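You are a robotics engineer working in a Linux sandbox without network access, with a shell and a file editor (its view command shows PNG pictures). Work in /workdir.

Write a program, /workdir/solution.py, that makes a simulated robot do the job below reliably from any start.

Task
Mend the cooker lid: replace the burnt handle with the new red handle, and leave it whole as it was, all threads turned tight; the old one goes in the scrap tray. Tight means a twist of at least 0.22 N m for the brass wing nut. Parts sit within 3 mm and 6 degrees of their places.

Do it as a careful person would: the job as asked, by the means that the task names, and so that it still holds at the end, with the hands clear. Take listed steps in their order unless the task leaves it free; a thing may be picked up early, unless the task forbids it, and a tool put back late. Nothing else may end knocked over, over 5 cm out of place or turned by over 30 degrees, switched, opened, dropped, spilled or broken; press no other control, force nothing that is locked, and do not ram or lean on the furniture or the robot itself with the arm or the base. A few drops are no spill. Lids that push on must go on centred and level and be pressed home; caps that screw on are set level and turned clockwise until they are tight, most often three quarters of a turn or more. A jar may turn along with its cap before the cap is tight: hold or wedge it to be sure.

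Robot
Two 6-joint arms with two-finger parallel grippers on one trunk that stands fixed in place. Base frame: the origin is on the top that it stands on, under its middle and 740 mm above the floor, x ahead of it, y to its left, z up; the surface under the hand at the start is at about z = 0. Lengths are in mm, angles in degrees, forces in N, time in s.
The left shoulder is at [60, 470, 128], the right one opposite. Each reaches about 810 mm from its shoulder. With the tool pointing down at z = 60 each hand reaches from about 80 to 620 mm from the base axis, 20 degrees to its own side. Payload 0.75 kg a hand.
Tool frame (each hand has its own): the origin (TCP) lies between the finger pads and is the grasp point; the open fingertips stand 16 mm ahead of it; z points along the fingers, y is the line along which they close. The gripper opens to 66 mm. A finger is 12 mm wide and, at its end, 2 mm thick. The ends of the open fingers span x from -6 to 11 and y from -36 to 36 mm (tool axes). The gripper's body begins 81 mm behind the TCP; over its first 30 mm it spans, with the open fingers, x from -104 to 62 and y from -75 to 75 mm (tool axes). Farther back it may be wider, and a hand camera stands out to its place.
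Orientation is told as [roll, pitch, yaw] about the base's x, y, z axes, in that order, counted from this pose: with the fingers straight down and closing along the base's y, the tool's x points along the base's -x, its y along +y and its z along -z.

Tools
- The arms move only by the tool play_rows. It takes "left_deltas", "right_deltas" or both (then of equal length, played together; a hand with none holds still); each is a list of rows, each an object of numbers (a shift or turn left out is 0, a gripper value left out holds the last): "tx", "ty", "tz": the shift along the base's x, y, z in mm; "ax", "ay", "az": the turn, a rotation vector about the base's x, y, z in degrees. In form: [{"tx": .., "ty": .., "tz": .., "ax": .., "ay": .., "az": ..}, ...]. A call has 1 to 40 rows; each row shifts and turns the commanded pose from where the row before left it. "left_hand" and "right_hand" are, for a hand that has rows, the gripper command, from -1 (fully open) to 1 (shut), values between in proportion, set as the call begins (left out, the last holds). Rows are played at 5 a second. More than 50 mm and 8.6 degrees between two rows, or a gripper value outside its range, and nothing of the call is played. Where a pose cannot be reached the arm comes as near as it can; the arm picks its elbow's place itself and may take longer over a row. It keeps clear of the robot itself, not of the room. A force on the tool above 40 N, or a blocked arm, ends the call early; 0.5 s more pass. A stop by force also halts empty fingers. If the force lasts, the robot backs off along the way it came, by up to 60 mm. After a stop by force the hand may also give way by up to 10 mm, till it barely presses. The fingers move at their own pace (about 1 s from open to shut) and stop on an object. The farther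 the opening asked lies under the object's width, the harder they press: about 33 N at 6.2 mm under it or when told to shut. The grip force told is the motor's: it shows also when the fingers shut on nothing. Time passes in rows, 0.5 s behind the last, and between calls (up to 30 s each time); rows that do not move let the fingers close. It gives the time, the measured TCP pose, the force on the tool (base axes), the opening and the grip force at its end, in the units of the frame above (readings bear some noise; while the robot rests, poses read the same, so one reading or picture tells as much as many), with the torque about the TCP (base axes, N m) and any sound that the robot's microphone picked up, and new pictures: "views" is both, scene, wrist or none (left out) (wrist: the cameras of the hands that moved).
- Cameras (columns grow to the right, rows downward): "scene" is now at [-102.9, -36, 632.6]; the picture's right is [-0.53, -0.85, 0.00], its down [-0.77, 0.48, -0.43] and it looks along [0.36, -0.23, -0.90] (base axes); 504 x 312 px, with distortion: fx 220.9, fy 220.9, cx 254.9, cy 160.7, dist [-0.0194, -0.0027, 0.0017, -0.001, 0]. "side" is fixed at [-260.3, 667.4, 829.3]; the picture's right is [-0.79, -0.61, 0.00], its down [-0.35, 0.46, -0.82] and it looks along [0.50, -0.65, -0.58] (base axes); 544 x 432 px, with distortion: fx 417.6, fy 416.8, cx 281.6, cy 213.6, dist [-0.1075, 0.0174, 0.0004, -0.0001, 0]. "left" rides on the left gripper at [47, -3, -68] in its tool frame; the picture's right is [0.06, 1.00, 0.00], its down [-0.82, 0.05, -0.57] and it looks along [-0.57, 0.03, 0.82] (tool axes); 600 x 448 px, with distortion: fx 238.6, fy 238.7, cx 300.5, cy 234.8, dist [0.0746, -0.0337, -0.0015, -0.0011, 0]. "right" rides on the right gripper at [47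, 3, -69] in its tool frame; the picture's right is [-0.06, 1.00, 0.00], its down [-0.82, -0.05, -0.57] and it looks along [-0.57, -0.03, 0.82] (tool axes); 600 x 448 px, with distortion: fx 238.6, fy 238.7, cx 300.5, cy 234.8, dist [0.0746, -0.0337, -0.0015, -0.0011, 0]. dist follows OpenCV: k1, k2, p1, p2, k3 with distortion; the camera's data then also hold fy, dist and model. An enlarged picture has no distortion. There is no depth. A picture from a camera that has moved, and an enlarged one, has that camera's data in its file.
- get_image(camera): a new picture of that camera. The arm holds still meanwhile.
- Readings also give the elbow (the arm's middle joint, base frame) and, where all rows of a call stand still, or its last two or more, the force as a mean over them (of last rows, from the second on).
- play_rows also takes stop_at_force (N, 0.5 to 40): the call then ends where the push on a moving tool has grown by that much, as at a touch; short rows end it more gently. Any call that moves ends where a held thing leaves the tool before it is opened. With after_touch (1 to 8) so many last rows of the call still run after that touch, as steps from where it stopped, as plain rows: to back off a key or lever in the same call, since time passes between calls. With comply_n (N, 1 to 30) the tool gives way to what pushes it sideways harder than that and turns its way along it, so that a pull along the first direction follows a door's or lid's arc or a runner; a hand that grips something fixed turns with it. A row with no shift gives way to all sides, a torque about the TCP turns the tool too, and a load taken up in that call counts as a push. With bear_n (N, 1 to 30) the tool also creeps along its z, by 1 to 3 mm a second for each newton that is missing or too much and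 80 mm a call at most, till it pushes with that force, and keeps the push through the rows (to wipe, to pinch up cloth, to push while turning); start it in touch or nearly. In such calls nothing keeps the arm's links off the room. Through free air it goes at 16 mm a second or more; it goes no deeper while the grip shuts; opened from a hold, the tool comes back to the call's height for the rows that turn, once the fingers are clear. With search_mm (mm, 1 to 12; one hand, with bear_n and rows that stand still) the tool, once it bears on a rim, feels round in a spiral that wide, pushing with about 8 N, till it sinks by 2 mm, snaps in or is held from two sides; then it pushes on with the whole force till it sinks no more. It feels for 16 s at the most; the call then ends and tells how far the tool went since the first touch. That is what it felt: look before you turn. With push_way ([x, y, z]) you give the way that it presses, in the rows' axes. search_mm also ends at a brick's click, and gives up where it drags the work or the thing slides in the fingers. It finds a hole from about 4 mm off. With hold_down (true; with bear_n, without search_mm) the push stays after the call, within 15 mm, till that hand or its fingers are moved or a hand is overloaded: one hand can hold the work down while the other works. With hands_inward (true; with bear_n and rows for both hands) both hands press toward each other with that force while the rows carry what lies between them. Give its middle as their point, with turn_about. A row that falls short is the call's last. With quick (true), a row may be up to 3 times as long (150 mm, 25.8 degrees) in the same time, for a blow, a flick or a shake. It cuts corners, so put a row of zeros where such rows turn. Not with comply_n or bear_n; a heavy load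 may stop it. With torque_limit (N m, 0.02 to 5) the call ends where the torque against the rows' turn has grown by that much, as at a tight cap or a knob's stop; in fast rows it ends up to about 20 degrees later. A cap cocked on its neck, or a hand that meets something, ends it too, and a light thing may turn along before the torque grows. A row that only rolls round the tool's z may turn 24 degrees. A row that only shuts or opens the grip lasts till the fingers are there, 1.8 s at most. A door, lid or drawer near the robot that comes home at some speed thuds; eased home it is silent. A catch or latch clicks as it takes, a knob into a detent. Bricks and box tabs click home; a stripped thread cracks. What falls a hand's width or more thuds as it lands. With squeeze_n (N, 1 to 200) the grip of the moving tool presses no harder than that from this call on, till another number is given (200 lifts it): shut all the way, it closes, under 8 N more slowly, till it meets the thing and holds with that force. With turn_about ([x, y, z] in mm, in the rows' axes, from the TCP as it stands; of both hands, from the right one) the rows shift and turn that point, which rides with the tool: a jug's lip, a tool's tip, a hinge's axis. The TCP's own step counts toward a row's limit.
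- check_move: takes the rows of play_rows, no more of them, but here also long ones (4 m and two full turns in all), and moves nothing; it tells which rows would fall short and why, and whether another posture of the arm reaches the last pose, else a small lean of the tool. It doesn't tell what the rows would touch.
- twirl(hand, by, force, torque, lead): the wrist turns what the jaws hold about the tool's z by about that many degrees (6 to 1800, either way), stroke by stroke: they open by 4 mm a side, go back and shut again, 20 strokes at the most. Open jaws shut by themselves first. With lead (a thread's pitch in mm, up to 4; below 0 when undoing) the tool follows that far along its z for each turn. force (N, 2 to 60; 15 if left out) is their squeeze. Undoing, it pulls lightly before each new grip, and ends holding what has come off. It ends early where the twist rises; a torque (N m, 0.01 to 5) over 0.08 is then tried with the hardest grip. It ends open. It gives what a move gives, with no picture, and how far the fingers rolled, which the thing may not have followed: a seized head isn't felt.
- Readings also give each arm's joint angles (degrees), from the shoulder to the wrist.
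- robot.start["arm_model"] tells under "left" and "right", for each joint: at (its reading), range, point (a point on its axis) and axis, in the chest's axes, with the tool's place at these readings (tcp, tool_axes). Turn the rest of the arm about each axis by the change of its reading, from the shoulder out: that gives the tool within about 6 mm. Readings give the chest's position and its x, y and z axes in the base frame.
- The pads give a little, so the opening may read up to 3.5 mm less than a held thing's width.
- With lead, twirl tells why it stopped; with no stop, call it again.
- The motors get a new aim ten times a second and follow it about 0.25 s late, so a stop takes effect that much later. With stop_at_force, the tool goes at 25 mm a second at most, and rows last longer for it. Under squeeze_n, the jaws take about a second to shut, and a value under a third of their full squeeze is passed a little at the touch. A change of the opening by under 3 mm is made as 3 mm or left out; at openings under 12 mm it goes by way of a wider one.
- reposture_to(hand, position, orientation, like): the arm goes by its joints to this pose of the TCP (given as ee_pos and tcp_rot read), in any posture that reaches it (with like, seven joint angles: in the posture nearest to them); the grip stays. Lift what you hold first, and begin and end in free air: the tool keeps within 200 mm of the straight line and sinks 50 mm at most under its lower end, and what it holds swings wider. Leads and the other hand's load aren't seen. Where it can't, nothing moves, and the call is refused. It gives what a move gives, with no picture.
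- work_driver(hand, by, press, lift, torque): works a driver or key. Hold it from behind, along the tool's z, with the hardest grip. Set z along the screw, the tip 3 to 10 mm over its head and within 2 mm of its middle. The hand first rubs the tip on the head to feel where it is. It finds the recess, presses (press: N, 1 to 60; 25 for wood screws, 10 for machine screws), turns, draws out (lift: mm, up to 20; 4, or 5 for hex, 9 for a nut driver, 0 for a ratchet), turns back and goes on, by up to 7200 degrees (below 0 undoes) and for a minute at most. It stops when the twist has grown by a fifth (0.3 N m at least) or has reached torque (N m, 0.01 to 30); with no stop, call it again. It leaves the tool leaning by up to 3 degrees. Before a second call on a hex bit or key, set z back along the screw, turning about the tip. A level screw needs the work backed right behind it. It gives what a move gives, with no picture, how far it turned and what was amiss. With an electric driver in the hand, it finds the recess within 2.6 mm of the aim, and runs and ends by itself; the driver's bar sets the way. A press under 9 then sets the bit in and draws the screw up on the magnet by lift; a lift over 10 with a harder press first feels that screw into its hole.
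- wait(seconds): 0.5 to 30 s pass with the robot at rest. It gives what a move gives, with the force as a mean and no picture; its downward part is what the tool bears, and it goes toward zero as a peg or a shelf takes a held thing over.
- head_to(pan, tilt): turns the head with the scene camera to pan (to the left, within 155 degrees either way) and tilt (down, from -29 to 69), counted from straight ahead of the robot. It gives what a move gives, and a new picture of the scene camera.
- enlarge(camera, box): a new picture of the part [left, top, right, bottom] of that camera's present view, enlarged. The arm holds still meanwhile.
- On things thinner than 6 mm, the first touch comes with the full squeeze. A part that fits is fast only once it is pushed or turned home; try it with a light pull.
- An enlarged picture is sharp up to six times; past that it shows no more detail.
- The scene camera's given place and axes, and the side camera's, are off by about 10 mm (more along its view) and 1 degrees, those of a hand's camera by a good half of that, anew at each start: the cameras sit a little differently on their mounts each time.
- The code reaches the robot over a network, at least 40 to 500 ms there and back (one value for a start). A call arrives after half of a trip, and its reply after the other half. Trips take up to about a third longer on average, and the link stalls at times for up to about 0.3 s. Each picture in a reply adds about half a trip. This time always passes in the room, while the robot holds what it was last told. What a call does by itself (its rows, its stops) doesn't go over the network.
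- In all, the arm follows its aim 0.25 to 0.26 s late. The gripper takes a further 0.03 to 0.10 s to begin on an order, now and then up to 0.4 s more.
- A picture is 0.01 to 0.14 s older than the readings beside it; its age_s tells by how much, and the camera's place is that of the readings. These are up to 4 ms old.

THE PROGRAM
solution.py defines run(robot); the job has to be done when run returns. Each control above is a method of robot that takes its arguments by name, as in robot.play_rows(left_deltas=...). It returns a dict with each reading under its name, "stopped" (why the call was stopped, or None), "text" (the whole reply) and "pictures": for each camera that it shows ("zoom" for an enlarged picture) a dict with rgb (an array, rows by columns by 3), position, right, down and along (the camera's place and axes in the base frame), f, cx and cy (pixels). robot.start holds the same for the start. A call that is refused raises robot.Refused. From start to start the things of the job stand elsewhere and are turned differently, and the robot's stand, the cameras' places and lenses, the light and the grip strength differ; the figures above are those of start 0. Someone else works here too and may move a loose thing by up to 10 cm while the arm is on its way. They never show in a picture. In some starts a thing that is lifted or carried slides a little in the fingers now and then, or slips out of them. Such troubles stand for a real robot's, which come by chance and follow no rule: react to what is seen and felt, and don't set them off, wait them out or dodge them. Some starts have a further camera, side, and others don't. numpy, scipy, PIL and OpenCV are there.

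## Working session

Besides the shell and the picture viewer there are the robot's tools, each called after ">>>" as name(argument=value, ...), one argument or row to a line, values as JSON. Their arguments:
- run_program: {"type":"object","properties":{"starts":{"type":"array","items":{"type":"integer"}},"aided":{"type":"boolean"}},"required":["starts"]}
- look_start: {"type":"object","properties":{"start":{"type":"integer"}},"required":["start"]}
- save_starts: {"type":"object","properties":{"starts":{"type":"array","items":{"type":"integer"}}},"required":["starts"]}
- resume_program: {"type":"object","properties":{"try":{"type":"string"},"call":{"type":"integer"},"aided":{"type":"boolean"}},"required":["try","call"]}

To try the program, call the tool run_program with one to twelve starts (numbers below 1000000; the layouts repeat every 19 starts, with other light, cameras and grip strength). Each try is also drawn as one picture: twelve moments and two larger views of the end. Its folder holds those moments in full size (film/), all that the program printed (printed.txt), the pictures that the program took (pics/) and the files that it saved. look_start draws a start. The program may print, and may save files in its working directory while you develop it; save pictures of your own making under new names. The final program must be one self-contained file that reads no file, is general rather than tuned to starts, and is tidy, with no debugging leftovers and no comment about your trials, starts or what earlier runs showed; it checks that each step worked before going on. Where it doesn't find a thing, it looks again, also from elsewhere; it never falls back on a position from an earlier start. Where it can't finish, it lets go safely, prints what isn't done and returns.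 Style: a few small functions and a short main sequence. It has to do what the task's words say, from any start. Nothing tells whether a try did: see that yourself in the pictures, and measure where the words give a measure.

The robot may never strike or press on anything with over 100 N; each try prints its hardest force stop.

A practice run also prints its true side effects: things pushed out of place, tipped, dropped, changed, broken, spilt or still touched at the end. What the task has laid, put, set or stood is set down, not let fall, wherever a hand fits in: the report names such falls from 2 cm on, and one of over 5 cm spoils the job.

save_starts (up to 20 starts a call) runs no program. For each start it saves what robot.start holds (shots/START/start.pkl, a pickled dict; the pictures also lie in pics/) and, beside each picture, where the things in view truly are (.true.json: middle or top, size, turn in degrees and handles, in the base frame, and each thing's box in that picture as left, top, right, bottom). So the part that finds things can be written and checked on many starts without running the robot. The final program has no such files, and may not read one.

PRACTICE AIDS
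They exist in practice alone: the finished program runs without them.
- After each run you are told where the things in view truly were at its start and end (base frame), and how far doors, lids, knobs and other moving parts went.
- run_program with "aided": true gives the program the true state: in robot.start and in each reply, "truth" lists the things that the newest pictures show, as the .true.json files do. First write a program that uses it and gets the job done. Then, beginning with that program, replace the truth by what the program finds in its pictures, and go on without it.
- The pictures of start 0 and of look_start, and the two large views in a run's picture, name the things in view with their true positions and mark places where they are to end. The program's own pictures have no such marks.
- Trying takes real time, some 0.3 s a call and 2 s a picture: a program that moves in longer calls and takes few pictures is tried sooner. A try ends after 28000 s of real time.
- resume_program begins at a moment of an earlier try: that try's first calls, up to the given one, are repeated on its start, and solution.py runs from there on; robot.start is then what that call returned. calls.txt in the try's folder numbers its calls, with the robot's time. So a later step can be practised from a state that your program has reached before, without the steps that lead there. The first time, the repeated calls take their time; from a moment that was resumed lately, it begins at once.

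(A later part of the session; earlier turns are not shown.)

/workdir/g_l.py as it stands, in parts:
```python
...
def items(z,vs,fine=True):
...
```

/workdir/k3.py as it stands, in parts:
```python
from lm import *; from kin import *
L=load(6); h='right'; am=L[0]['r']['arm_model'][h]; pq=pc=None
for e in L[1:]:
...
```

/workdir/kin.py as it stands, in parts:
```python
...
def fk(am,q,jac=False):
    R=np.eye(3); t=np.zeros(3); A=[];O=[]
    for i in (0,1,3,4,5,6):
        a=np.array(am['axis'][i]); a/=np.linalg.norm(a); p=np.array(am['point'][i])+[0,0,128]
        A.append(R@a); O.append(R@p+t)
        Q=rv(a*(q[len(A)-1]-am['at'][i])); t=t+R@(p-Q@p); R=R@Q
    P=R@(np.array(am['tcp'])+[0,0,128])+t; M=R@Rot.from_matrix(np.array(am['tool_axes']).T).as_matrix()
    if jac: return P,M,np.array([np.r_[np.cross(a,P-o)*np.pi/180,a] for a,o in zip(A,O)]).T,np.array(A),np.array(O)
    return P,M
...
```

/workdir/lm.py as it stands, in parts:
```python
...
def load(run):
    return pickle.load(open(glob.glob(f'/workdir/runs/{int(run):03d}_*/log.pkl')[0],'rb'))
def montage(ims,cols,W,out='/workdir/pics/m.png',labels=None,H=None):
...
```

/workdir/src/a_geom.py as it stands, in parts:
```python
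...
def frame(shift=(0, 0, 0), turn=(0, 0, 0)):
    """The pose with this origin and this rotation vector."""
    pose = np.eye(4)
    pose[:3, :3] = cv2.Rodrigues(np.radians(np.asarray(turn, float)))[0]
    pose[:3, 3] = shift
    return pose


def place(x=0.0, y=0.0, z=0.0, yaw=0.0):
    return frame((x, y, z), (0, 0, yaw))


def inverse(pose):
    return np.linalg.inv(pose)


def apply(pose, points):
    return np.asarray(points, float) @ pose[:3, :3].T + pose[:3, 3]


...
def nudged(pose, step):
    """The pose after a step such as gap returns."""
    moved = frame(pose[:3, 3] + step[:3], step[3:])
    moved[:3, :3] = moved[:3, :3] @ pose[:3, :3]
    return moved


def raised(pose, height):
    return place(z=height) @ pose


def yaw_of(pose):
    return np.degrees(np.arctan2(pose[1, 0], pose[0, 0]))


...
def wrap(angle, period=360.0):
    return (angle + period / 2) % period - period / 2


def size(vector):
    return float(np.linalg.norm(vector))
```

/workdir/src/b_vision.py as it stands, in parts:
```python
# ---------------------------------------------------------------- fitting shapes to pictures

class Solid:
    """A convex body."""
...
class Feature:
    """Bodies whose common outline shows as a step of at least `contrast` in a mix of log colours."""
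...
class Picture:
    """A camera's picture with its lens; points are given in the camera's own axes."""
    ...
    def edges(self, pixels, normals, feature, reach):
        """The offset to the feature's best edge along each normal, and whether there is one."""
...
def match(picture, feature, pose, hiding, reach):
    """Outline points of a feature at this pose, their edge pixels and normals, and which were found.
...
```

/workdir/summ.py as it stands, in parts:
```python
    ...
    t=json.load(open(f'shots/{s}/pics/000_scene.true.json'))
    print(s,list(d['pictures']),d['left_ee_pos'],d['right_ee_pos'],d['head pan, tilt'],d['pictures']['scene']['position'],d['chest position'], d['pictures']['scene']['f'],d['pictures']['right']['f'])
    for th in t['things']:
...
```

View /workdir/pics/m.png

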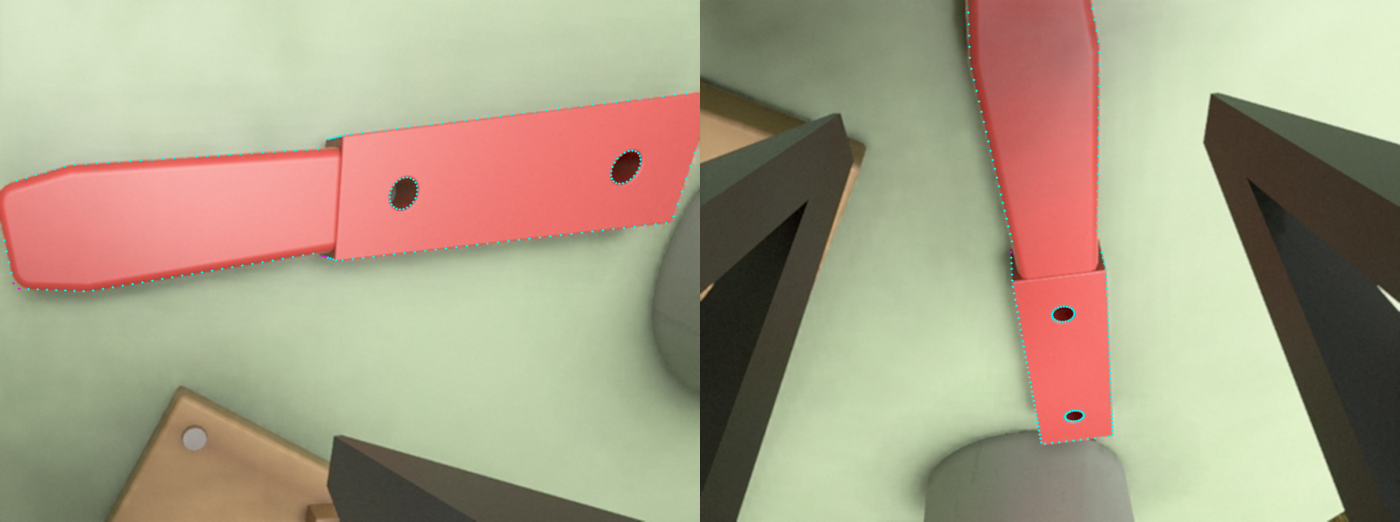

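```bash
cd /workdir; cat >> src/b_vision.py <<'E'
def fit(guess, spread, views, reaches):
    """Adjust numbers with a prior covariance until the views' outlines lie on the pictures' edges.

    views(numbers) lists (picture, feature, pose, hiding). Returns the numbers, their covariance
    and, for each view, how many outline points lie on an edge and how many are in sight.
    """
    numbers, prior = np.array(guess, float), np.linalg.inv(spread)
    for reach in reaches:
        matches = [match(*view, reach) for view in views(numbers)]

        def misfit(trial):
            return np.concatenate([
                np.sum((picture.pixels(apply(pose, points)) - pixels) * normals, 1)
                for (picture, _, pose, _), (points, pixels, normals, _) in zip(views(trial), matches)])

        good = np.concatenate([found[3] for found in matches])
        error = misfit(numbers)
        slopes = np.column_stack([(misfit(numbers + 0.01 * unit) - error) / 0.01 for unit in np.eye(len(numbers))])
        step = np.zeros(len(numbers))
        for _ in range(12):
            left = error + slopes @ step
            scale = max(0.6, 1.5 * np.median(abs(left[good]))) if good.any() else 1.0
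            weights = good / (scale ** 2 + left ** 2) / 4
            known = slopes.T @ (slopes * weights[:, None]) + prior
            step = -np.linalg.solve(known, slopes.T @ (weights * error) + prior @ (numbers - guess))
        numbers += step
    hits = np.split(good & (abs(error + slopes @ step) < 1.5), np.cumsum([len(found[3]) for found in matches])[:-1])
    return numbers, np.linalg.inv(known), np.array([(hit.sum(), len(hit)) for hit in hits])


E
cat > src/c_shapes.py <<'E'
# ---------------------------------------------------------------- the parts
# The lid's frame stands on the table under the inner stud, with x toward the outer stud.
# A handle's frame is at the foot of its end hole, a nut's at the foot of its bore (x along the wings).


def prism(half_outline, low, high):
    return Solid([(x, side * y, z) for x, y in half_outline for side in (-1, 1) for z in (low, high)])


def cylinder(x, y, radius, low, high, sides=16):
    angles = np.arange(sides) * 2 * np.pi / sides
    return Solid([(x + radius * np.cos(a), y + radius * np.sin(a), z) for a in angles for z in (low, high)])


def wing(side):
    outline = [(5.5, 2), (12.8, 4.9), (17.7, 12.4), (16.85, 19.55), (11, 19.55), (5.5, 8.5)]
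    return Solid([(side * x, y, z) for x, z in outline for y in (-1.8, 1.8)])


def finger(side, whole):
    corners = [(x, y, 16) for x in (-1.6, 8.4) for y in (0, 1.5)]
    if whole:
        corners += [(x, y, -44) for x in (-23.2, 20.2) for y in (5.9, 28.6)]
        corners += [(x, y, -65) for x in (-31, 20) for y in (8, 60)]
    else:
        corners += [(x, y, -14) for x in (-12.4, 14.3) for y in (2.95, 15.1)]
    return Solid([(x, side * y, z) for x, y, z in corners])


RED, BRASS, BLUE, GREY, DARK = (1, -1, 0), (0, 1, -1), (0, -1, 1), (-1, 0, 1), (-0.3, -0.5, -0.2)
STUDS, SEAT_Z, STUD_TOP, HANDLE_HEIGHT = (0.0, 60.0), 50.0, 74.0, 16.0
NUT_SEAT_Z = SEAT_Z + HANDLE_HEIGHT
TIP = 16.0

BOARD = Feature([prism([(-174.1, 117.1), (84.2, 117.1)], -0.7, 14.1)], RED, 0.15, 10)
BUTTON = Feature([cylinder(-80, -50.1, 7.9, 39.7, 41.1)], RED, 0.3, 3)
SCREWS = [Feature([cylinder(x, y, 3.8, 14.1, 16.4, 12)], GREY, 0.2, 2) for x in (-163.8, 74) for y in (-107, 107)]
STUD_TIP = Feature([cylinder(0, 0, 2.15, STUD_TOP - 0.01, STUD_TOP, 12)], (0, 0, 1), 0.35, 1)
NUT = Feature([cylinder(0, 0, 6.85, 0, 8.7, 24), wing(-1), wing(1)], BRASS, 0.25, 1.5)
HANDLE = Feature([prism([(-17.9, 14.9), (77, 14.9)], 0, 16),
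                  prism([(76, 12.2), (150, 15.7), (171.5, 12.7)], 0.5, 14)], RED, 0.3, 4)
HOLES = [Feature([cylinder(x, 0, 3.85, 15.99, 16, 12)], (-1, 0, 0), 0.3, 1.5) for x in STUDS]
TRAY = Feature([prism([(-120, 45), (-115, 50), (115, 50), (120, 45)], 1, 30)], BLUE, 0.2, 8)
FINGERS = {side: finger(side, True) for side in (-1, 1)}
FINGER_ENDS = {side: Feature([finger(side, False)], DARK, 0.25, 1) for side in (-1, 1)}

E
cat > src/d_arm.py <<'E'
# ---------------------------------------------------------------- the arms

DOWN = frame(turn=(0, 180, 0))


class Trouble(Exception):
    """A step that could not be done."""


class Arm:
    """One arm, which learns from its camera where its hand truly is."""

    PLAY = np.array([0.17, 0.95, 0.25, 0.17, 0.28, 0.1])
    JOINTS = [0, 1, 3, 4, 5, 6]

    def __init__(self, robot, side):
        self.robot, self.side = robot, side
        start, model = robot.start, robot.start["arm_model"][side]
        chest = np.array(start["chest position"])
        self.points = np.array(model["point"])[self.JOINTS] + chest
        self.axes = np.array(model["axis"])[self.JOINTS]
        self.axes /= np.linalg.norm(self.axes, axis=1)[:, None]
        self.zero, self.limits = np.array(model["at"])[self.JOINTS], np.array(model["range"])[self.JOINTS]
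        self.tool = frame(chest + model["tcp"])
        self.tool[:3, :3] = Rotation.from_matrix(np.transpose(model["tool_axes"])).as_matrix()
        self.note(start)
        self.eye = inverse(self.read) @ Picture(start["pictures"][side]).pose
        self.errors = np.zeros(9)
        self.spread = np.diag([2.0] * 6 + [10.0] * 3) ** 2
        self.aim, self.lean = self.angles.copy(), np.zeros(6)

    def forward(self, angles, slopes=False):
        pose, columns = np.eye(4), []
        for point, axis, angle in zip(self.points, self.axes, angles - self.zero):
            columns.append((apply(pose, point), pose[:3, :3] @ axis))
            turn = frame(turn=axis * angle)
            turn[:3, 3] = point - turn[:3, :3] @ point
            pose = pose @ turn
        pose = pose @ self.tool
        if not slopes:
            return pose
        points, axes = np.swapaxes(columns, 0, 1)
        return pose, np.c_[np.radians(np.cross(axes, pose[:3, 3] - points)), axes].T

    def solve(self, goal, angles):
        """The joint angles, near these, that bring the tool as near to the goal as it gets."""
        for _ in range(25):
            pose, slopes = self.forward(angles, True)
            step = np.linalg.solve(slopes.T @ slopes + 0.01 * np.eye(6), slopes.T @ gap(pose, goal))
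            angles = angles + step * min(1, 25 / max(abs(step).max(), 1e-9))
            if abs(step).max() < 0.002:
                break
        return angles

    def note(self, reply):
        self.reply, side = reply, self.side
        self.read = frame(reply[f"{side}_ee_pos"])
        self.read[:3, :3] = Rotation.from_euler("xyz", reply[f"{side}_tcp_rot"], degrees=True).as_matrix()
        self.read = self.read @ DOWN
        self.angles = self.solve(self.read, np.array(reply[f"{side}_joint angles"])[self.JOINTS])
        self.width = reply[f"{side}_gripper_width"]

    def pose(self, errors=None):
        """Where the tool truly is."""
        errors = self.errors if errors is None else errors
        return frame(errors[6:]) @ self.forward(self.angles + errors[:6])

    def angles_for(self, goal, near):
        return self.solve(frame(-self.errors[6:]) @ goal, near + self.errors[:6]) - self.errors[:6]

    def play(self, aims, **options):
        """Send these joint aims, one for each row."""
        poses = [self.forward(aim) for aim in [self.aim] + list(aims)]
        rows = [dict(zip(("tx", "ty", "tz", "ax", "ay", "az"), gap(a, b).tolist())) for a, b in zip(poses, poses[1:])]
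        self.aim = aims[-1]
        self.note(self.robot.play_rows(**{f"{self.side}_deltas": rows}, **options))
        return self.reply

    def follow(self, path, **options):
        """Take the joints through these angles, with the aims led by the joints' friction."""
        aims, aim, last = [], self.aim, self.angles
        for angles in path:
            step = angles - last
            lean = np.clip(self.lean + step / 0.12, -1, 1)
            aim = aim + step + (lean - self.lean) * self.PLAY
            aims.append(aim)
            self.lean, last = lean, angles
        for first in range(0, len(aims), 40):
            if self.play(aims[first:first + 40], **options)["stopped"]:
                break
        return self.reply

    def line(self, goal, pace=30.0):
        """Joint angles along the straight way to a true pose; the last joint turns the way that it can."""
        here = self.pose()
        yaw = wrap(yaw_of(goal) - yaw_of(here))
        count = int(max(size(gap(here, goal)[:3]) / pace, size(gap(here, goal)[3:]) / 7)) + 1
        angles, path = self.angles, []
        for k in range(1, count + 1):
            angles = self.angles_for(nudged(here, gap(here, goal) * k / count), angles)
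            path.append(angles)
        return path

    def move(self, goal, pace=30.0, **options):
        return self.follow(self.line(goal, pace), **options)

    def settle(self, goal, within=1.0, tries=6):
        for _ in range(tries):
            miss = gap(self.pose(), goal)
            if size(miss[:3]) < within and size(miss[3:]) < within:
                return True
            self.move(goal)
        return False

    def grip(self, width, **options):
        command = float(np.clip(1 - width / 33, -1, 1))
        return self.play([self.aim] * 2, **{f"{self.side}_hand": command}, **options)

    def shoot(self, point=None, span=60.0):
        """A picture from the hand's camera: its whole view, or a span in mm round a point."""
        if point is None:
            reply = self.robot.get_image(camera=self.side)
            self.view = Picture(reply["pictures"][self.side])
            return self.view
        seen = apply(inverse(self.pose() @ self.eye), [point])
        half = np.clip(span / 2 * self.view.focal[0] / seen[0, 2], 50, 290) * self.view.size / self.view.size[0]
        middle = np.clip(self.view.pixels(seen)[0], half, self.view.size - half)
        box = np.r_[middle - half, middle + half].round().astype(int).tolist()
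        return Picture(self.robot.enlarge(camera=self.side, box=box)["pictures"]["zoom"])

    def fingers(self, eye=None, width=None):
        back = inverse(self.eye if eye is None else eye)
        return [(FINGERS[side], back @ place(y=side * (self.width if width is None else width) / 2)) for side in (-1, 1)]

    def calibrate(self):
        """Find the camera's place on the hand from the fingers' outlines at two openings."""
        self.shoot()
        shots = []
        for width in (24, 66):
            self.grip(width)
            self.play([self.aim] * 3)
            shots.append((self.shoot(apply(self.pose(), (3, 0, 4)), 100), self.width))

        def views(step):
            back = inverse(nudged(self.eye, step))
            return [(picture, FINGER_ENDS[side], back @ place(y=side * width / 2), ())
                    for picture, width in shots for side in (-1, 1)]

        step, _, hits = fit(np.zeros(6), np.diag([6.0] * 3 + [0.6] * 3) ** 2, views, (8, 8, 5, 3, 1.5, 0.8, 0.5))
        self.eye = nudged(self.eye, step)
        return step, hits

    def look(self, pictures, things, loose=(), reaches=(4, 2, 1, 0.7), drift=1.0):
        """Fit the arm's errors, and the numbers of loose things with the given spreads, to pictures.

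        things(numbers) lists (feature, pose in the room, hiding bodies with their poses).
        """
        fingers, count = self.fingers(), len(self.errors)

        def views(numbers):
            back = inverse(self.pose(numbers[:count]) @ self.eye)
            return [(picture, feature, back @ pose, fingers + [(solid, back @ at) for solid, at in hiding])
                    for feature, pose, hiding in things(numbers[count:]) for picture in pictures]

        spread = np.diag(np.r_[np.multiply([0.15] * 6 + [0.7] * 3, drift), loose]) ** 2
        spread[:count, :count] += self.spread
        numbers, spread, hits = fit(np.r_[self.errors, np.zeros(len(loose))], spread, views, reaches)
        self.errors, self.spread = numbers[:count], spread[:count, :count]
        return numbers[count:], hits.reshape(-1, len(pictures), 2).sum(1)


E
cat > devlog.py <<'E'
import pickle, numpy as np, time
class Logged:
    def __init__(s,robot):
        s._r=robot; s.Refused=robot.Refused; s.start=robot.start; s.n=0; s.tag=None
        s.f=open('log.pkl','wb'); s.put('start',{},robot.start)
    def put(s,name,kw,r):
        pickle.dump(dict(n=s.n,name=name,kw=kw,tag=s.tag,r=r),s.f); s.f.flush()
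    def __getattr__(s,name):
        def call(**kw):
            r=getattr(s._r,name)(**kw); s.n+=1; s.put(name,kw,r); return r
        return call
E
python3 - <<'E'
s=open('/workdir/lm.py').read()
s=s.replace("""    return pickle.load(open(glob.glob(f'/workdir/runs/{int(run):03d}_*/log.pkl')[0],'rb'))""","""    f=open(glob.glob(f'/workdir/runs/{int(run):03d}_*/log.pkl')[0],'rb'); L=[]
    while True:
        try: e=pickle.load(f)
        except (EOFError,pickle.UnpicklingError): return L
        if isinstance(e,list): return e
        L.append(e)""")
open('/workdir/lm.py','w').write(s)
E
cat > xhead.py <<'E'
import sys,glob; sys.path.insert(0,'/workdir')
for f in sorted(glob.glob('/workdir/src/[a-d]_*.py')): exec(compile(open(f).read(),f,'exec'))
from devlog import Logged
import pickle,os
np.set_printoptions(precision=2,suppress=True,linewidth=170)
def say(a,t=''):
    r=a.reply;h=a.side
    print(t,'#%d t=%.0f'%(a.robot.n,r['time']),'true',a.pose()[:3,3],'F',r.get(h+'_mean force',r[h+'_wrist_force']),'T',r[h+'_torque'],'w',r[h+'_gripper_width'],r[h+'_grasp_force'],r['stopped'] or '',extra(r))
def extra(r):
    return [l for l in r['text'].split('\n') if not l.startswith(('left','right','time','chest','head'))] or ''
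def truth(a,names=('nut',)):
    r=a.robot.get_image(camera='scene')
    print('   truth',[(t['centre'],t['yaw'],t['tilt']) for t in r['truth'] if any(n in t['name'] for n in names) and 'centre' in t])
def lid_things(lid): return [(f,lid,()) for f in [BOARD,BUTTON]+SCREWS]
def tool(point,yaw): return place(*point,yaw)@DOWN
def keep(a,name):
    pickle.dump({k:v for k,v in a.__dict__.items() if k not in('robot',)},open(f'/workdir/state_{name}.pkl','wb')) if False else pickle.dump({k:getattr(a,k) for k in('eye','errors','spread','aim','lean')},open(f'/workdir/state_{name}.pkl','wb'))
    print('kept',name,'at call',a.robot.n)
def restore(robot,side,name):
    st=pickle.load(open('/workdir/shots/0/start.pkl','rb')); now=robot.start
    robot.start=st; a=Arm(robot,side); robot.start=now
    a.__dict__.update(pickle.load(open(f'/workdir/state_{name}.pkl','rb'))); a.note(robot.wait(seconds=0.5)); a.shoot(); return a
E
cat > solution.py <<'E'
exec(open('/workdir/xhead.py').read())
def run(robot):
    robot=Logged(robot); a=Arm(robot,'right'); lid=place(250,-75,0,-90)
    print(a.calibrate(), a.eye[:3,3])
    a.move(tool((270,-70,230),60))
    print(a.look([a.shoot()],lambda n:lid_things(lid)[:2],reaches=(25,25,12,6,3))[1].tolist(),a.errors)
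    print(a.look([a.view],lambda n:lid_things(lid))[1].tolist(),a.errors)
    nut=lid@place(60,0,66)
    def see():
        p0=a.pose()
        n,h=a.look([a.shoot(),a.shoot(nut[:3,3]+[0,0,8],50)],lambda n:lid_things(lid)+[(NUT,nut@place(yaw=n[0]),()),(STUD_TIP,lid@place(60),[(s,nut) for s in NUT.solids[1:]])],loose=[5])
        print('   look',gap(p0,a.pose()),n,h.tolist())
    for yaw,z in((90,130),(0,112),(0,100),(45,110),(90,110),(135,110),(180,110),(90,110),(0,110),(-90,110),(0,110)):
        g=tool((250,-135,z),yaw)
        a.move(g); print(yaw,z,gap(a.pose(),g))
        for i in range(3):
            a.move(g); print('  ',gap(a.pose(),g))
        see()
    print(a.errors); keep(a,'hover')
E
```

```text
(no output)
```

>>> run_program(
  starts=[0],
  aided=true,
)

```text
start 0: the program ran to its end; ended at 73 s after 75 calls; force stops 0; side effects: none; picture: runs/008_start0/film.png
truly, at the start (base frame, mm): red handle middle [64.0, -147.0, 8.0], turned -57.0 degrees; brass wing nut middle [250.0, -75.0, 76.0], turned -90.0 degrees; brass wing nut middle [250.0, -135.0, 76.0], turned -90.0 degrees; burnt handle middle [250.0, -152.0, 58.0], turned -90.0 degrees; scrap top [331.0, -407.0, 4.0], turned -81.0 degrees; scrap tray middle [331.0, -407.0, 15.0], turned -81.0 degrees
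truly, at the end (base frame, mm): red handle middle [64.0, -147.0, 8.0], turned -57.0 degrees; brass wing nut middle [250.0, -75.0, 76.0], turned -90.0 degrees; brass wing nut middle [250.0, -135.0, 76.0], turned -90.0 degrees; burnt handle middle [250.0, -152.0, 58.0], turned -90.0 degrees; scrap top [331.0, -407.0, 4.0], turned -81.0 degrees; scrap tray middle [331.0, -407.0, 15.0], turned -81.0 degrees; leaflet middle [564.0, 43.0, 133.0], turned -84.0 degrees
 [13, 14], [140, 158], [23, 24]]
45 110 [-0.71 -0.51 -1.3  -0.87 -0.52  0.36]
   [-0.11 -0.03 -1.5   0.06  0.26 -0.13]
   [ 0.76 -1.04  0.56 -0.    0.05 -0.02]
   [-0.76 -0.31  0.51 -0.1  -0.16 -0.13]
   look [-0.61 -1.18 -0.1  -0.21  0.17 -0.03] [0.09] [[58, 67], [0, 0], [2, 2], [14, 14], [0, 0], [0, 0], [122, 158], [24, 24]]
90 110 [-0.26  0.67  0.61 -0.07 -0.3   0.15]
   [ 0.24  0.38  0.51 -0.08 -0.3  -0.15]
   [-0.15  0.3   0.24  0.15  0.3  -0.05]
   [ 0.37 -0.11 -0.88  0.14  0.19 -0.06]
   look [-0.37  0.72  0.09 -0.08  0.21 -0.1 ] [0.31] [[62, 79], [18, 18], [9, 14], [9, 14], [14, 14], [13, 14], [115, 150], [21, 24]]
135 110 [-0.39 -0.77 -1.7  -0.22 -0.55  0.52]
   [ 0.14 -0.63 -1.26  0.19  0.02 -0.28]
   [ 0.72 -0.14  0.12  0.11 -0.04 -0.46]
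   [-0.93  0.52  1.21 -0.16 -0.04  0.16]
   look [ 0.42 -0.6   0.07 -0.12  0.05  0.01] [0.09] [[58, 68], [18, 18], [9, 14], [0, 0], [0, 0], [0, 0], [111, 160], [24, 24]]
180 110 [ 1.56  1.77 -0.34  0.76 -0.17  0.2 ]
   [ 0.29 -0.1  -0.8   0.14  0.14  0.  ]
   [-0.86 -0.85 -1.03 -0.28  0.04 -0.11]
   [-0.57  0.26  1.27 -0.18  0.05 -0.08]
   look [-0.09 -0.02 -0.3   0.01  0.03 -0.03] [0.02] [[30, 44], [0, 0], [0, 0], [0, 0], [14, 14], [0, 0], [127, 158], [24, 24]]
90 110 [ 0.3  -0.29  1.1  -0.38  0.21 -0.06]
   [ 0.85  0.98  1.27 -0.06  0.01  0.32]
   [ 0.79  0.65 -0.16  0.21 -0.19 -0.12]
   [-0.68 -1.02 -0.42 -0.3   0.11 -0.29]
   look [ 0.02  0.38  0.33  0.   -0.12  0.02] [0.39] [[65, 78], [18, 18], [9, 14], [9, 14], [14, 14], [14, 14], [101, 150], [20, 24]]
0 110 [-1.46 -0.46  0.41  0.35  0.82  0.25]
   [ 1.97 -0.17  1.54  0.43  0.03 -0.07]
   [ 0.16  0.85 -0.19  0.12 -0.08  0.21]
   [-0.91 -0.81 -1.54 -0.59  0.32  0.1 ]
   look [ 0.16 -0.26 -0.2   0.15 -0.13 -0.01] [-0.1] [[31, 41], [16, 18], [0, 0], [0, 0], [0, 0], [14, 14], [141, 158], [24, 24]]
-90 110 [ 0.42  0.13  0.5   1.24 -0.86 -0.31]
   [-1.61 -2.34 -1.65 -0.15  0.24 -0.14]
   [ 0.71  0.63  0.02 -0.03  0.05  0.08]
   [ 0.89  0.28  0.07 -0.24 -0.15 -0.02]
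   look [ 0.03 -0.24  0.07 -0.1   0.02 -0.  ] [0.08] [[40, 52], [0, 0], [0, 0], [0, 0], [14, 14], [14, 14], [108, 150], [21, 24]]
0 110 [-1.18  0.43  1.14 -0.22  0.53  0.15]
   [-0.19  0.09  1.47 -0.33  0.23  0.05]
   [ 2.3   1.79  0.65  0.16 -0.47 -0.08]
   [-0.61  0.07 -1.74  0.04  0.12 -0.29]
   look [ 0.07  0.22 -0.27  0.11 -0.12 -0.01] [-0.01] [[29, 39], [12, 14], [0, 0], [0, 0], [0, 0], [14, 14], [143, 158], [24, 24]]
[-0.79 -0.05 -0.23  3.5   1.11 -0.07  6.76 -5.44  1.4 ]
kept hover at call 75
```

```bash
cd /workdir; head -42 runs/008*/printed.txt
```

```text
(array([ 4.52,  1.21, -8.  , -0.06, -0.16, -0.21]), array([[ 78, 117],
       [ 79, 117],
       [ 70,  91],
       [ 72,  92]])) [ 51.88   3.78 -75.66]
[[73, 79], [18, 18]] [-1.22 -0.24  0.27  3.3   0.99 -0.17  3.31 -2.67  3.44]
[[74, 79], [18, 18], [14, 14], [14, 14], [0, 0], [14, 14]] [-1.27 -0.26  0.27  3.38  0.96 -0.21  3.46 -2.95  3.31]
90 130 [-1.5  -4.32 -4.09 -0.25 -0.1  -0.46]
   [-0.44  0.26 -0.28 -0.15 -0.08 -0.41]
   [-0.55  0.88  1.24 -0.21  0.02  0.22]
   [0.11 1.94 1.2  0.41 0.21 0.29]
   look [ 1.17  0.81 -0.28  0.06  0.25  0.32] [0.57] [[67, 80], [18, 18], [9, 14], [10, 14], [14, 14], [14, 14], [111, 158], [23, 24]]
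0 112 [ 0.77 -1.74 -0.59  0.1   0.62 -0.28]
   [-0.31  0.55  0.43  0.2   0.23  0.22]
   [ 0.09  0.47  0.44  0.09 -0.18  0.21]
   [-0.03  0.19  0.56 -0.02 -0.07 -0.09]
   look [ 0.    0.17 -0.35  0.14 -0.14  0.06] [-0.04] [[29, 39], [13, 15], [0, 0], [0, 0], [0, 0], [14, 14], [137, 158], [24, 24]]
0 100 [-1.2  -0.93 -2.18 -0.45  0.21 -0.06]
   [-0.5  -0.14  0.2  -0.15  0.01 -0.04]
   [ 1.88  1.12  1.03  0.58  0.01 -0.02]
   [ 0.55  1.15  1.18  0.36 -0.18 -0.13]
   look [ 0.34  1.09  0.11  0.22 -0.19  0.09] [0.] [[26, 38], [6, 6], [0, 0], [0, 0], [0, 0], [13, 14], [140, 158], [23, 24]]
45 110 [-0.71 -0.51 -1.3  -0.87 -0.52  0.36]
   [-0.11 -0.03 -1.5   0.06  0.26 -0.13]
   [ 0.76 -1.04  0.56 -0.    0.05 -0.02]
   [-0.76 -0.31  0.51 -0.1  -0.16 -0.13]
   look [-0.61 -1.18 -0.1  -0.21  0.17 -0.03] [0.09] [[58, 67], [0, 0], [2, 2], [14, 14], [0, 0], [0, 0], [122, 158], [24, 24]]
90 110 [-0.26  0.67  0.61 -0.07 -0.3   0.15]
   [ 0.24  0.38  0.51 -0.08 -0.3  -0.15]
   [-0.15  0.3   0.24  0.15  0.3  -0.05]
   [ 0.37 -0.11 -0.88  0.14  0.19 -0.06]
   look [-0.37  0.72  0.09 -0.08  0.21 -0.1 ] [0.31] [[62, 79], [18, 18], [9, 14], [9, 14], [14, 14], [13, 14], [115, 150], [21, 24]]
135 110 [-0.39 -0.77 -1.7  -0.22 -0.55  0.52]
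   [ 0.14 -0.63 -1.26  0.19  0.02 -0.28]
   [ 0.72 -0.14  0.12  0.11 -0.04 -0.46]
   [-0.93  0.52  1.21 -0.16 -0.04  0.16]
   look [ 0.42 -0.6   0.07 -0.12  0.05  0.01] [0.09] [[58, 68], [18, 18], [9, 14], [0, 0], [0, 0], [0, 0], [111, 160], [24, 24]]
180 110 [ 1.56  1.77 -0.34  0.76 -0.17  0.2 ]
   [ 0.29 -0.1  -0.8   0.14  0.14  0.  ]
   [-0.86 -0.85 -1.03 -0.28  0.04 -0.11]
   [-0.57  0.26  1.27 -0.18  0.05 -0.08]
   look [-0.09 -0.02 -0.3   0.01  0.03 -0.03] [0.02] [[30, 44], [0, 0], [0, 0], [0, 0], [14, 14], [0, 0], [127, 158], [24, 24]]
90 110 [ 0.3  -0.29  1.1  -0.38  0.21 -0.06]
```

```bash
cd /workdir; cat >> xhead.py <<'E'
LID=place(250,-75,0,-90)
def see_nut(a,x=60,z=66,yaw=0,lid=LID,sig=(10,1),quiet=False):
    p0=a.pose(); nut=lid@place(x,0,z,yaw)
    n,h=a.look([a.shoot(),a.shoot(nut[:3,3]+[0,0,8],50)],lambda n:lid_things(lid)+[(NUT,nut@place(z=n[1],yaw=n[0]),()),(STUD_TIP,lid@place(x),[(s,nut) for s in NUT.solids])],loose=list(sig))
    if not quiet: print('   look',gap(p0,a.pose())[:3],'nut yaw,z',n+[yaw,z],h[-2:].tolist())
    return n+[yaw,z]
def spin(a,angle,rise=0,step=20,**kw):
    n=int(np.ceil(abs(angle)/step)); p=a.pose()
    up=a.angles_for(raised(p,rise),a.angles)-a.angles_for(p,a.angles)
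    return a.play([a.aim+(up+[0,0,0,0,0,angle])*k/n for k in range(1,n+1)],**kw)
E
cat > solution.py <<'E'
exec(open('/workdir/xhead.py').read())
def run(robot):
    robot=Logged(robot); a=restore(robot,'right','hover')
    g=tool((250,-135,105),90); a.move(g); a.settle(g); see_nut(a); a.grip(28); a.settle(g)
    g=tool((250,-135,83.5),90); a.move(g,pace=8); a.settle(g,.8); say(a,'down'); see_nut(a)
    a.grip(0); a.play([a.aim]*4); say(a,'shut'); see_nut(a); keep(a,'hub')
    for k in range(6):
        spin(a,-5); say(a,'turn %.1f'%(a.angles[5]-a.aim[5]))
    truth(a); see_nut(a,yaw=30)
    spin(a,-60); say(a,'turn'); truth(a); see_nut(a,yaw=90)
    for k in range(3):
        spin(a,90 if k==0 else 30 if k==1 else 10); say(a,'back %.1f'%(a.angles[5]-a.aim[5]))
    truth(a)
    r=robot.twirl(hand='right',by=-360,lead=-1,force=25); a.note(r); say(a,'twirl'); truth(a); a.shoot(); a.shoot((250,-135,76),60)
E
```

```text
(no output)
```

>>> resume_program(
  try="008_start0",
  call=75,
  aided=true,
)

```text
start 0: the program ran to its end; ended at 149 s after 40 calls; force stops 0; side effects: pc nut1 is still touched; picture: runs/009_start0/film.png
truly, at the start (base frame, mm): red handle middle [64.0, -147.0, 8.0], turned -57.0 degrees; brass wing nut middle [250.0, -75.0, 76.0], turned -90.0 degrees; brass wing nut middle [250.0, -135.0, 76.0], turned -90.0 degrees; burnt handle middle [250.0, -152.0, 58.0], turned -90.0 degrees; scrap top [331.0, -407.0, 4.0], turned -81.0 degrees; scrap tray middle [331.0, -407.0, 15.0], turned -81.0 degrees
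truly, at the end (base frame, mm): red handle middle [64.0, -147.0, 8.0], turned -57.0 degrees; brass wing nut middle [250.0, -75.0, 76.0], turned -90.0 degrees; brass wing nut middle [250.0, -135.0, 76.0], turned 32.0 degrees; burnt handle middle [250.0, -152.0, 58.0], turned -90.0 degrees; scrap top [331.0, -407.0, 4.0], turned -81.0 degrees; scrap tray middle [331.0, -407.0, 15.0], turned -81.0 degrees; leaflet middle [564.0, 43.0, 133.0], turned -84.0 degrees
   look [0.19 1.26 0.74] nut yaw,z [ 0.38 65.97] [[115, 154], [0, 0]]
down #13 t=86 true [ 249.39 -134.95   83.41] F [0.6, 0.4, 1.0] T [-0.08, 0.04, 0.01] w 27.9 0.0  
   look [-0.62 -0.73 -0.46] nut yaw,z [-0.49 66.3 ] [[104, 140], [0, 0]]
shut #17 t=90 true [ 249.97 -136.49   81.71] F [0.54, -1.29, 4.98] T [0.08, -0.02, 0.02] w 12.7 33.4  
   look [-0.18  0.1   0.6 ] nut yaw,z [ 0.22 66.08] [[90, 109], [0, 0]]
kept hub at call 19
turn 0.7 #20 t=91 true [ 250.   -136.56   82.23] F [2.0, 0.8, 4.8] T [-0.1, 0.07, -0.09] w 12.7 33.0  
turn 0.2 #21 t=92 true [ 250.19 -136.78   82.31] F [1.6, -1.1, 7.4] T [0.07, -0.03, -0.03] w 12.3 33.4  
turn -0.1 #22 t=93 true [ 250.59 -137.07   82.21] F [2.1, -1.6, 5.2] T [0.07, -0.09, -0.03] w 12.0 33.2  
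turn 0.7 #23 t=94 true [ 250.69 -137.06   82.22] F [2.4, 0.9, 5.9] T [-0.16, -0.04, -0.13] w 12.0 33.2  
turn 0.6 #24 t=95 true [ 250.99 -137.14   82.04] F [2.3, 0.8, 0.1] T [0.15, -0.05, -0.15] w 12.0 33.2  
turn 0.6 #25 t=96 true [ 251.1  -137.04   82.03] F [3.5, -0.6, -0.1] T [0.24, -0.16, -0.13] w 12.0 33.7  
   truth [([250.0, -75.0, 76.0], -90.0, 0), ([250.0, -135.0, 76.0], -80.0, 0)]
   look [ 0.11 -0.09 -0.22] nut yaw,z [29.51 65.75] [[11, 100], [0, 0]]
turn #29 t=98 true [ 252.32 -134.67   82.  ] F [7.1, 7.6, 0.1] T [0.27, -0.16, -0.07] w 12.0 32.9  
   truth [([250.0, -75.0, 76.0], -90.0, 0), ([250.0, -135.0, 76.0], -20.0, 0)]
   look [-0.34 -0.11 -0.4 ] nut yaw,z [70.4  66.57] [[70, 109], [0, 0]]
back -1.9 #33 t=100 true [ 249.82 -137.15   81.23] F [0.3, -0.4, 11.9] T [-0.09, 0.01, 0.19] w 12.0 33.0  
back -0.7 #34 t=101 true [ 247.08 -139.21   81.4 ] F [-3.2, -7.8, 14.8] T [-0.06, 0.08, 0.16] w 11.3 32.6  
back -1.0 #35 t=102 true [ 246.49 -138.66   81.17] F [-1.3, -5.9, 13.8] T [-0.24, 0.13, 0.25] w 11.3 32.7  
   truth [([250.0, -75.0, 76.0], -90.0, 0), ([250.0, -135.0, 76.0], -114.0, 0)]
twirl #37 t=148 true [ 240.71 -139.75   82.28] F [0.62, 0.18, 0.85] T [0.17, 0.0, 0.04] w 3.0 30.1 the grip shut on nothing ['fingers rolled: -161.0', 'strokes: 3', 'stopped: the grip shut on nothing']
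   truth [([250.0, -75.0, 76.0], -90.0, 0), ([250.0, -135.0, 76.0], 32.0, 0)]
```

```bash
cd /workdir; cat > solution.py <<'E'
exec(open('/workdir/xhead.py').read())
def run(robot):
    robot=Logged(robot); a=restore(robot,'right','hover')
    a.grip(50); see_nut(a); z=66
    for k in range(7):
        g=tool((250,-135,z+23),0); a.move(g,pace=8); a.settle(g,1,3); 
        a.grip(0); a.play([a.aim]*2); say(a,'shut'); 
        if k==0:
            see_nut(a); keep(a,'tips')
            for i in range(3): spin(a,-10); say(a,'turn %.1f'%(a.angles[5]-a.aim[5]))
            spin(a,-150,rise=.5)
        else: spin(a,-180,rise=.5)
        say(a,'turned'); truth(a)
        a.grip(50); spin(a,180); yw,z=see_nut(a,z=z+.5,sig=(15,1.5))
        if z>73: break
E
```

```text
(no output)
```

>>> resume_program(
  try="008_start0",
  call=75,
  aided=true,
)

```text
start 0: the program ran to its end; ended at 172 s after 94 calls; force stops 0; side effects: none; picture: runs/010_start0/film.png
truly, at the start (base frame, mm): red handle middle [64.0, -147.0, 8.0], turned -57.0 degrees; brass wing nut middle [250.0, -75.0, 76.0], turned -90.0 degrees; brass wing nut middle [250.0, -135.0, 76.0], turned -90.0 degrees; burnt handle middle [250.0, -152.0, 58.0], turned -90.0 degrees; scrap top [331.0, -407.0, 4.0], turned -81.0 degrees; scrap tray middle [331.0, -407.0, 15.0], turned -81.0 degrees
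truly, at the end (base frame, mm): red handle middle [64.0, -147.0, 8.0], turned -57.0 degrees; brass wing nut middle [250.0, -75.0, 76.0], turned -90.0 degrees; brass wing nut middle [250.0, -135.0, 79.0], turned 92.0 degrees; burnt handle middle [250.0, -152.0, 58.0], turned -90.0 degrees; scrap top [331.0, -407.0, 4.0], turned -81.0 degrees; scrap tray middle [331.0, -407.0, 15.0], turned -81.0 degrees; leaflet middle [564.0, 43.0, 133.0], turned -84.0 degrees
 -134.43   89.93] F [-3.3, -1.8, 2.5] T [-0.34, -0.07, -0.05] w 34.5 33.0  
turned #17 t=88 true [ 248.57 -134.76   90.23] F [-5.0, -6.7, -0.5] T [0.0, -0.12, -0.04] w 34.5 32.4  
   truth [([250.0, -75.0, 76.0], -90.0, 0), ([250.0, -135.0, 76.0], 89.0, 0)]
   look [ 0.21 -0.41  0.03] nut yaw,z [-0.65 66.6 ] [[143, 158], [0, 0]]
shut #28 t=99 true [ 250.22 -135.36   90.94] F [2.34, 4.05, -0.07] T [-0.15, 0.07, 0.02] w 34.5 33.0  
turned #29 t=101 true [ 249.91 -135.54   92.26] F [0.1, 2.7, -9.8] T [0.2, -0.12, -0.03] w 34.5 32.9  
   truth [([250.0, -75.0, 76.0], -90.0, 0), ([250.0, -135.0, 77.0], -91.0, 0)]
   look [-0.71 -0.62 -0.11] nut yaw,z [-0.88 66.91] [[146, 158], [0, 0]]
shut #40 t=112 true [ 249.93 -135.78   90.73] F [-2.54, -6.91, 2.15] T [0.09, 0.05, -0.01] w 34.5 32.9  
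turned #41 t=115 true [ 248.74 -135.83   91.4 ] F [-4.9, -6.8, -0.1] T [-0.21, -0.01, -0.05] w 34.5 32.6  
   truth [([250.0, -75.0, 76.0], -90.0, 0), ([250.0, -135.0, 77.0], 89.0, 0)]
   look [ 0.7   0.82 -0.03] nut yaw,z [-0.58 67.49] [[140, 158], [0, 0]]
shut #52 t=125 true [ 249.86 -135.12   91.74] F [-1.1, -2.96, -0.1] T [0.13, 0.05, 0.02] w 34.5 33.1  
turned #53 t=128 true [ 250.22 -134.76   92.2 ] F [-0.2, -1.1, -0.1] T [-0.09, -0.09, -0.08] w 34.5 32.9  
   truth [([250.0, -75.0, 76.0], -90.0, 0), ([250.0, -135.0, 78.0], -91.0, 0)]
   look [-0.05  0.13  0.02] nut yaw,z [-1.11 68.17] [[142, 158], [0, 0]]
shut #64 t=138 true [ 248.9  -134.79   92.16] F [-0.79, -3.93, -0.34] T [0.15, 0.02, 0.01] w 34.5 33.0  
turned #65 t=140 true [ 251.09 -134.88   92.65] F [2.0, 0.7, -7.3] T [-0.14, -0.16, -0.03] w 34.5 33.3  
   truth [([250.0, -75.0, 76.0], -90.0, 0), ([250.0, -135.0, 78.0], 89.0, 0)]
   look [ 0.13 -0.15 -0.01] nut yaw,z [-0.42 68.5 ] [[136, 158], [0, 0]]
shut #76 t=151 true [ 252.97 -135.18   92.47] F [-1.98, -7.64, 0.05] T [-0.03, -0.04, -0.01] w 34.5 32.9  
turned #77 t=153 true [ 247.38 -134.98   93.03] F [-6.2, -11.1, -5.6] T [0.06, 0.0, -0.08] w 34.5 33.4  
   truth [([250.0, -75.0, 76.0], -90.0, 0), ([250.0, -135.0, 79.0], -88.0, 0)]
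   look [-0.12  0.19 -0.05] nut yaw,z [ 1.9  68.97] [[143, 158], [0, 0]]
shut #88 t=165 true [ 250.35 -134.69   92.85] F [-3.07, -5.11, 0.92] T [0.05, 0.04, -0.01] w 34.5 32.7  
turned #89 t=167 true [ 249.89 -134.64   93.51] F [-4.8, -6.7, -0.4] T [0.03, -0.07, 0.03] w 34.5 32.4  
   truth [([250.0, -75.0, 76.0], -90.0, 0), ([250.0, -135.0, 79.0], 92.0, 0)]
   look [ 0.21 -0.16  0.12] nut yaw,z [ 1.92 69.79] [[142, 158], [0, 0]]
```

```bash
cd /workdir; head -14 runs/010*/printed.txt
```

```text
   look [-0.17 -0.22  0.28] nut yaw,z [-0.11 66.32] [[144, 158], [0, 0]]
shut #11 t=82 true [ 251.63 -135.49   89.67] F [-3.2, -4.61, -0.01] T [0.32, -0.07, 0.04] w 34.5 32.9  
   look [-0.48  0.57  0.26] nut yaw,z [ 0.1  65.83] [[125, 146], [0, 0]]
kept tips at call 13
turn 1.7 #14 t=84 true [ 251.15 -134.74   89.81] F [-2.2, -1.7, -0.4] T [-0.16, 0.15, -0.1] w 34.5 33.3  
turn 1.1 #15 t=85 true [ 251.15 -134.44   89.92] F [-2.4, -2.7, -1.0] T [-0.36, -0.05, -0.02] w 34.5 32.9  
turn 0.9 #16 t=86 true [ 251.06 -134.43   89.93] F [-3.3, -1.8, 2.5] T [-0.34, -0.07, -0.05] w 34.5 33.0  
turned #17 t=88 true [ 248.57 -134.76   90.23] F [-5.0, -6.7, -0.5] T [0.0, -0.12, -0.04] w 34.5 32.4  
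   truth [([250.0, -75.0, 76.0], -90.0, 0), ([250.0, -135.0, 76.0], 89.0, 0)]
   look [ 0.21 -0.41  0.03] nut yaw,z [-0.65 66.6 ] [[143, 158], [0, 0]]
shut #28 t=99 true [ 250.22 -135.36   90.94] F [2.34, 4.05, -0.07] T [-0.15, 0.07, 0.02] w 34.5 33.0  
turned #29 t=101 true [ 249.91 -135.54   92.26] F [0.1, 2.7, -9.8] T [0.2, -0.12, -0.03] w 34.5 32.9  
   truth [([250.0, -75.0, 76.0], -90.0, 0), ([250.0, -135.0, 77.0], -91.0, 0)]
   look [-0.71 -0.62 -0.11] nut yaw,z [-0.88 66.91] [[146, 158], [0, 0]]
```

```bash
cd /workdir; tail -2 runs/010*/calls.txt; cat >> xhead.py <<'E'
def see_held(a,guess,feats,sig,span=70,reaches=(3,2,1,.7),pics=None):
    pics=pics or [a.shoot(apply(a.pose()@guess,(0,0,6)),span)]
    n,_,h=fit(np.zeros(6),np.diag(sig)**2,lambda n:[(p,f,inverse(a.eye)@nudged(guess,n),a.fingers()) for f in feats for p in pics],reaches)
    return nudged(guess,n),h
E
cat > solution.py <<'E'
exec(open('/workdir/xhead.py').read())
def run(robot):
    robot=Logged(robot); a=restore(robot,'right','hover')
    a.aim=a.angles.copy(); z=69.5
    yw,z=see_nut(a,z=z)
    for k in range(14):
        g=tool((250,-135,z+23),yw); a.move(g,pace=8); a.settle(g,1,3); 
        a.play([a.aim]*4,right_hand=1)
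        spin(a,-180,rise=.5,step=23); p=a.pose(); say(a,'turned')
        a.move(raised(p,5)); up=a.pose()[2,3]-p[2,3]; say(a,'pull %.1f'%up)
        if up>3: break
        aim=a.aim; a.move(p); 
        a.grip(46); spin(a,180,step=23); yw,z=see_nut(a,z=z+.5,sig=(15,1.5))
    truth(a)
    a.move(raised(p,15)); a.shoot(); robot.tag='held'
    held,h=see_held(a,inverse(DOWN)@place(z=-23),[NUT],[3,1,2,5,10,5]); print(gap(inverse(DOWN),held),h); truth(a); keep(a,'off')
    robot.enlarge(camera='scene',box=[180,110,264,162])
E
```

```text
168 171.5 s get_image
169 171.8 s enlarge
```

>>> resume_program(
  try="010_start0",
  call=169,
  aided=true,
)

```text
start 0: the program ran to its end; ended at 197 s after 28 calls; force stops 0; side effects: none; picture: runs/011_start0/film.png
truly, at the start (base frame, mm): red handle middle [64.0, -147.0, 8.0], turned -57.0 degrees; brass wing nut middle [250.0, -75.0, 76.0], turned -90.0 degrees; brass wing nut middle [250.0, -135.0, 76.0], turned -90.0 degrees; burnt handle middle [250.0, -152.0, 58.0], turned -90.0 degrees; scrap top [331.0, -407.0, 4.0], turned -81.0 degrees; scrap tray middle [331.0, -407.0, 15.0], turned -81.0 degrees
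truly, at the end (base frame, mm): red handle middle [64.0, -147.0, 8.0], turned -57.0 degrees; brass wing nut middle [250.0, -75.0, 76.0], turned -90.0 degrees; brass wing nut middle [250.0, -135.0, 80.0], turned 91.0 degrees; burnt handle middle [250.0, -152.0, 58.0], turned -90.0 degrees; scrap top [331.0, -407.0, 4.0], turned -81.0 degrees; scrap tray middle [331.0, -407.0, 15.0], turned -81.0 degrees; leaflet middle [564.0, 43.0, 133.0], turned -84.0 degrees
   look [-0.36  0.31  0.3 ] nut yaw,z [ 1.9  69.75] [[145, 158], [0, 0]]
turned #9 t=181 true [ 250.17 -134.73   93.65] F [-2.2, -1.4, 0.5] T [-0.21, -0.04, -0.04] w 34.5 32.9  
pull 1.2 #10 t=182 true [ 249.74 -134.54   94.85] F [0.7, 3.5, -16.3] T [0.14, -0.11, 0.0] w 34.5 33.0  
   look [ 0.08 -0.29  0.1 ] nut yaw,z [ 0.92 70.29] [[145, 158], [0, 0]]
turned #21 t=194 true [ 250.14 -134.9    95.95] F [0.8, 1.7, -10.5] T [0.18, -0.15, -0.05] w 34.5 32.5  
pull 5.4 #22 t=195 true [ 249.82 -134.47  101.4 ] F [-0.2, 0.6, -1.1] T [0.04, -0.03, -0.01] w 33.9 32.9  
   truth [([250.0, -75.0, 76.0], -90.0, 0), ([250.0, -135.0, 80.0], 89.0, 0)]
[ 0.7  -0.03 22.88 -1.87 -0.49  0.66] [[ 6 28]]
   truth [([250.0, -75.0, 76.0], -90.0, 0), ([250.0, -135.0, 80.0], 91.0, 0)]
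kept off at call 27
```

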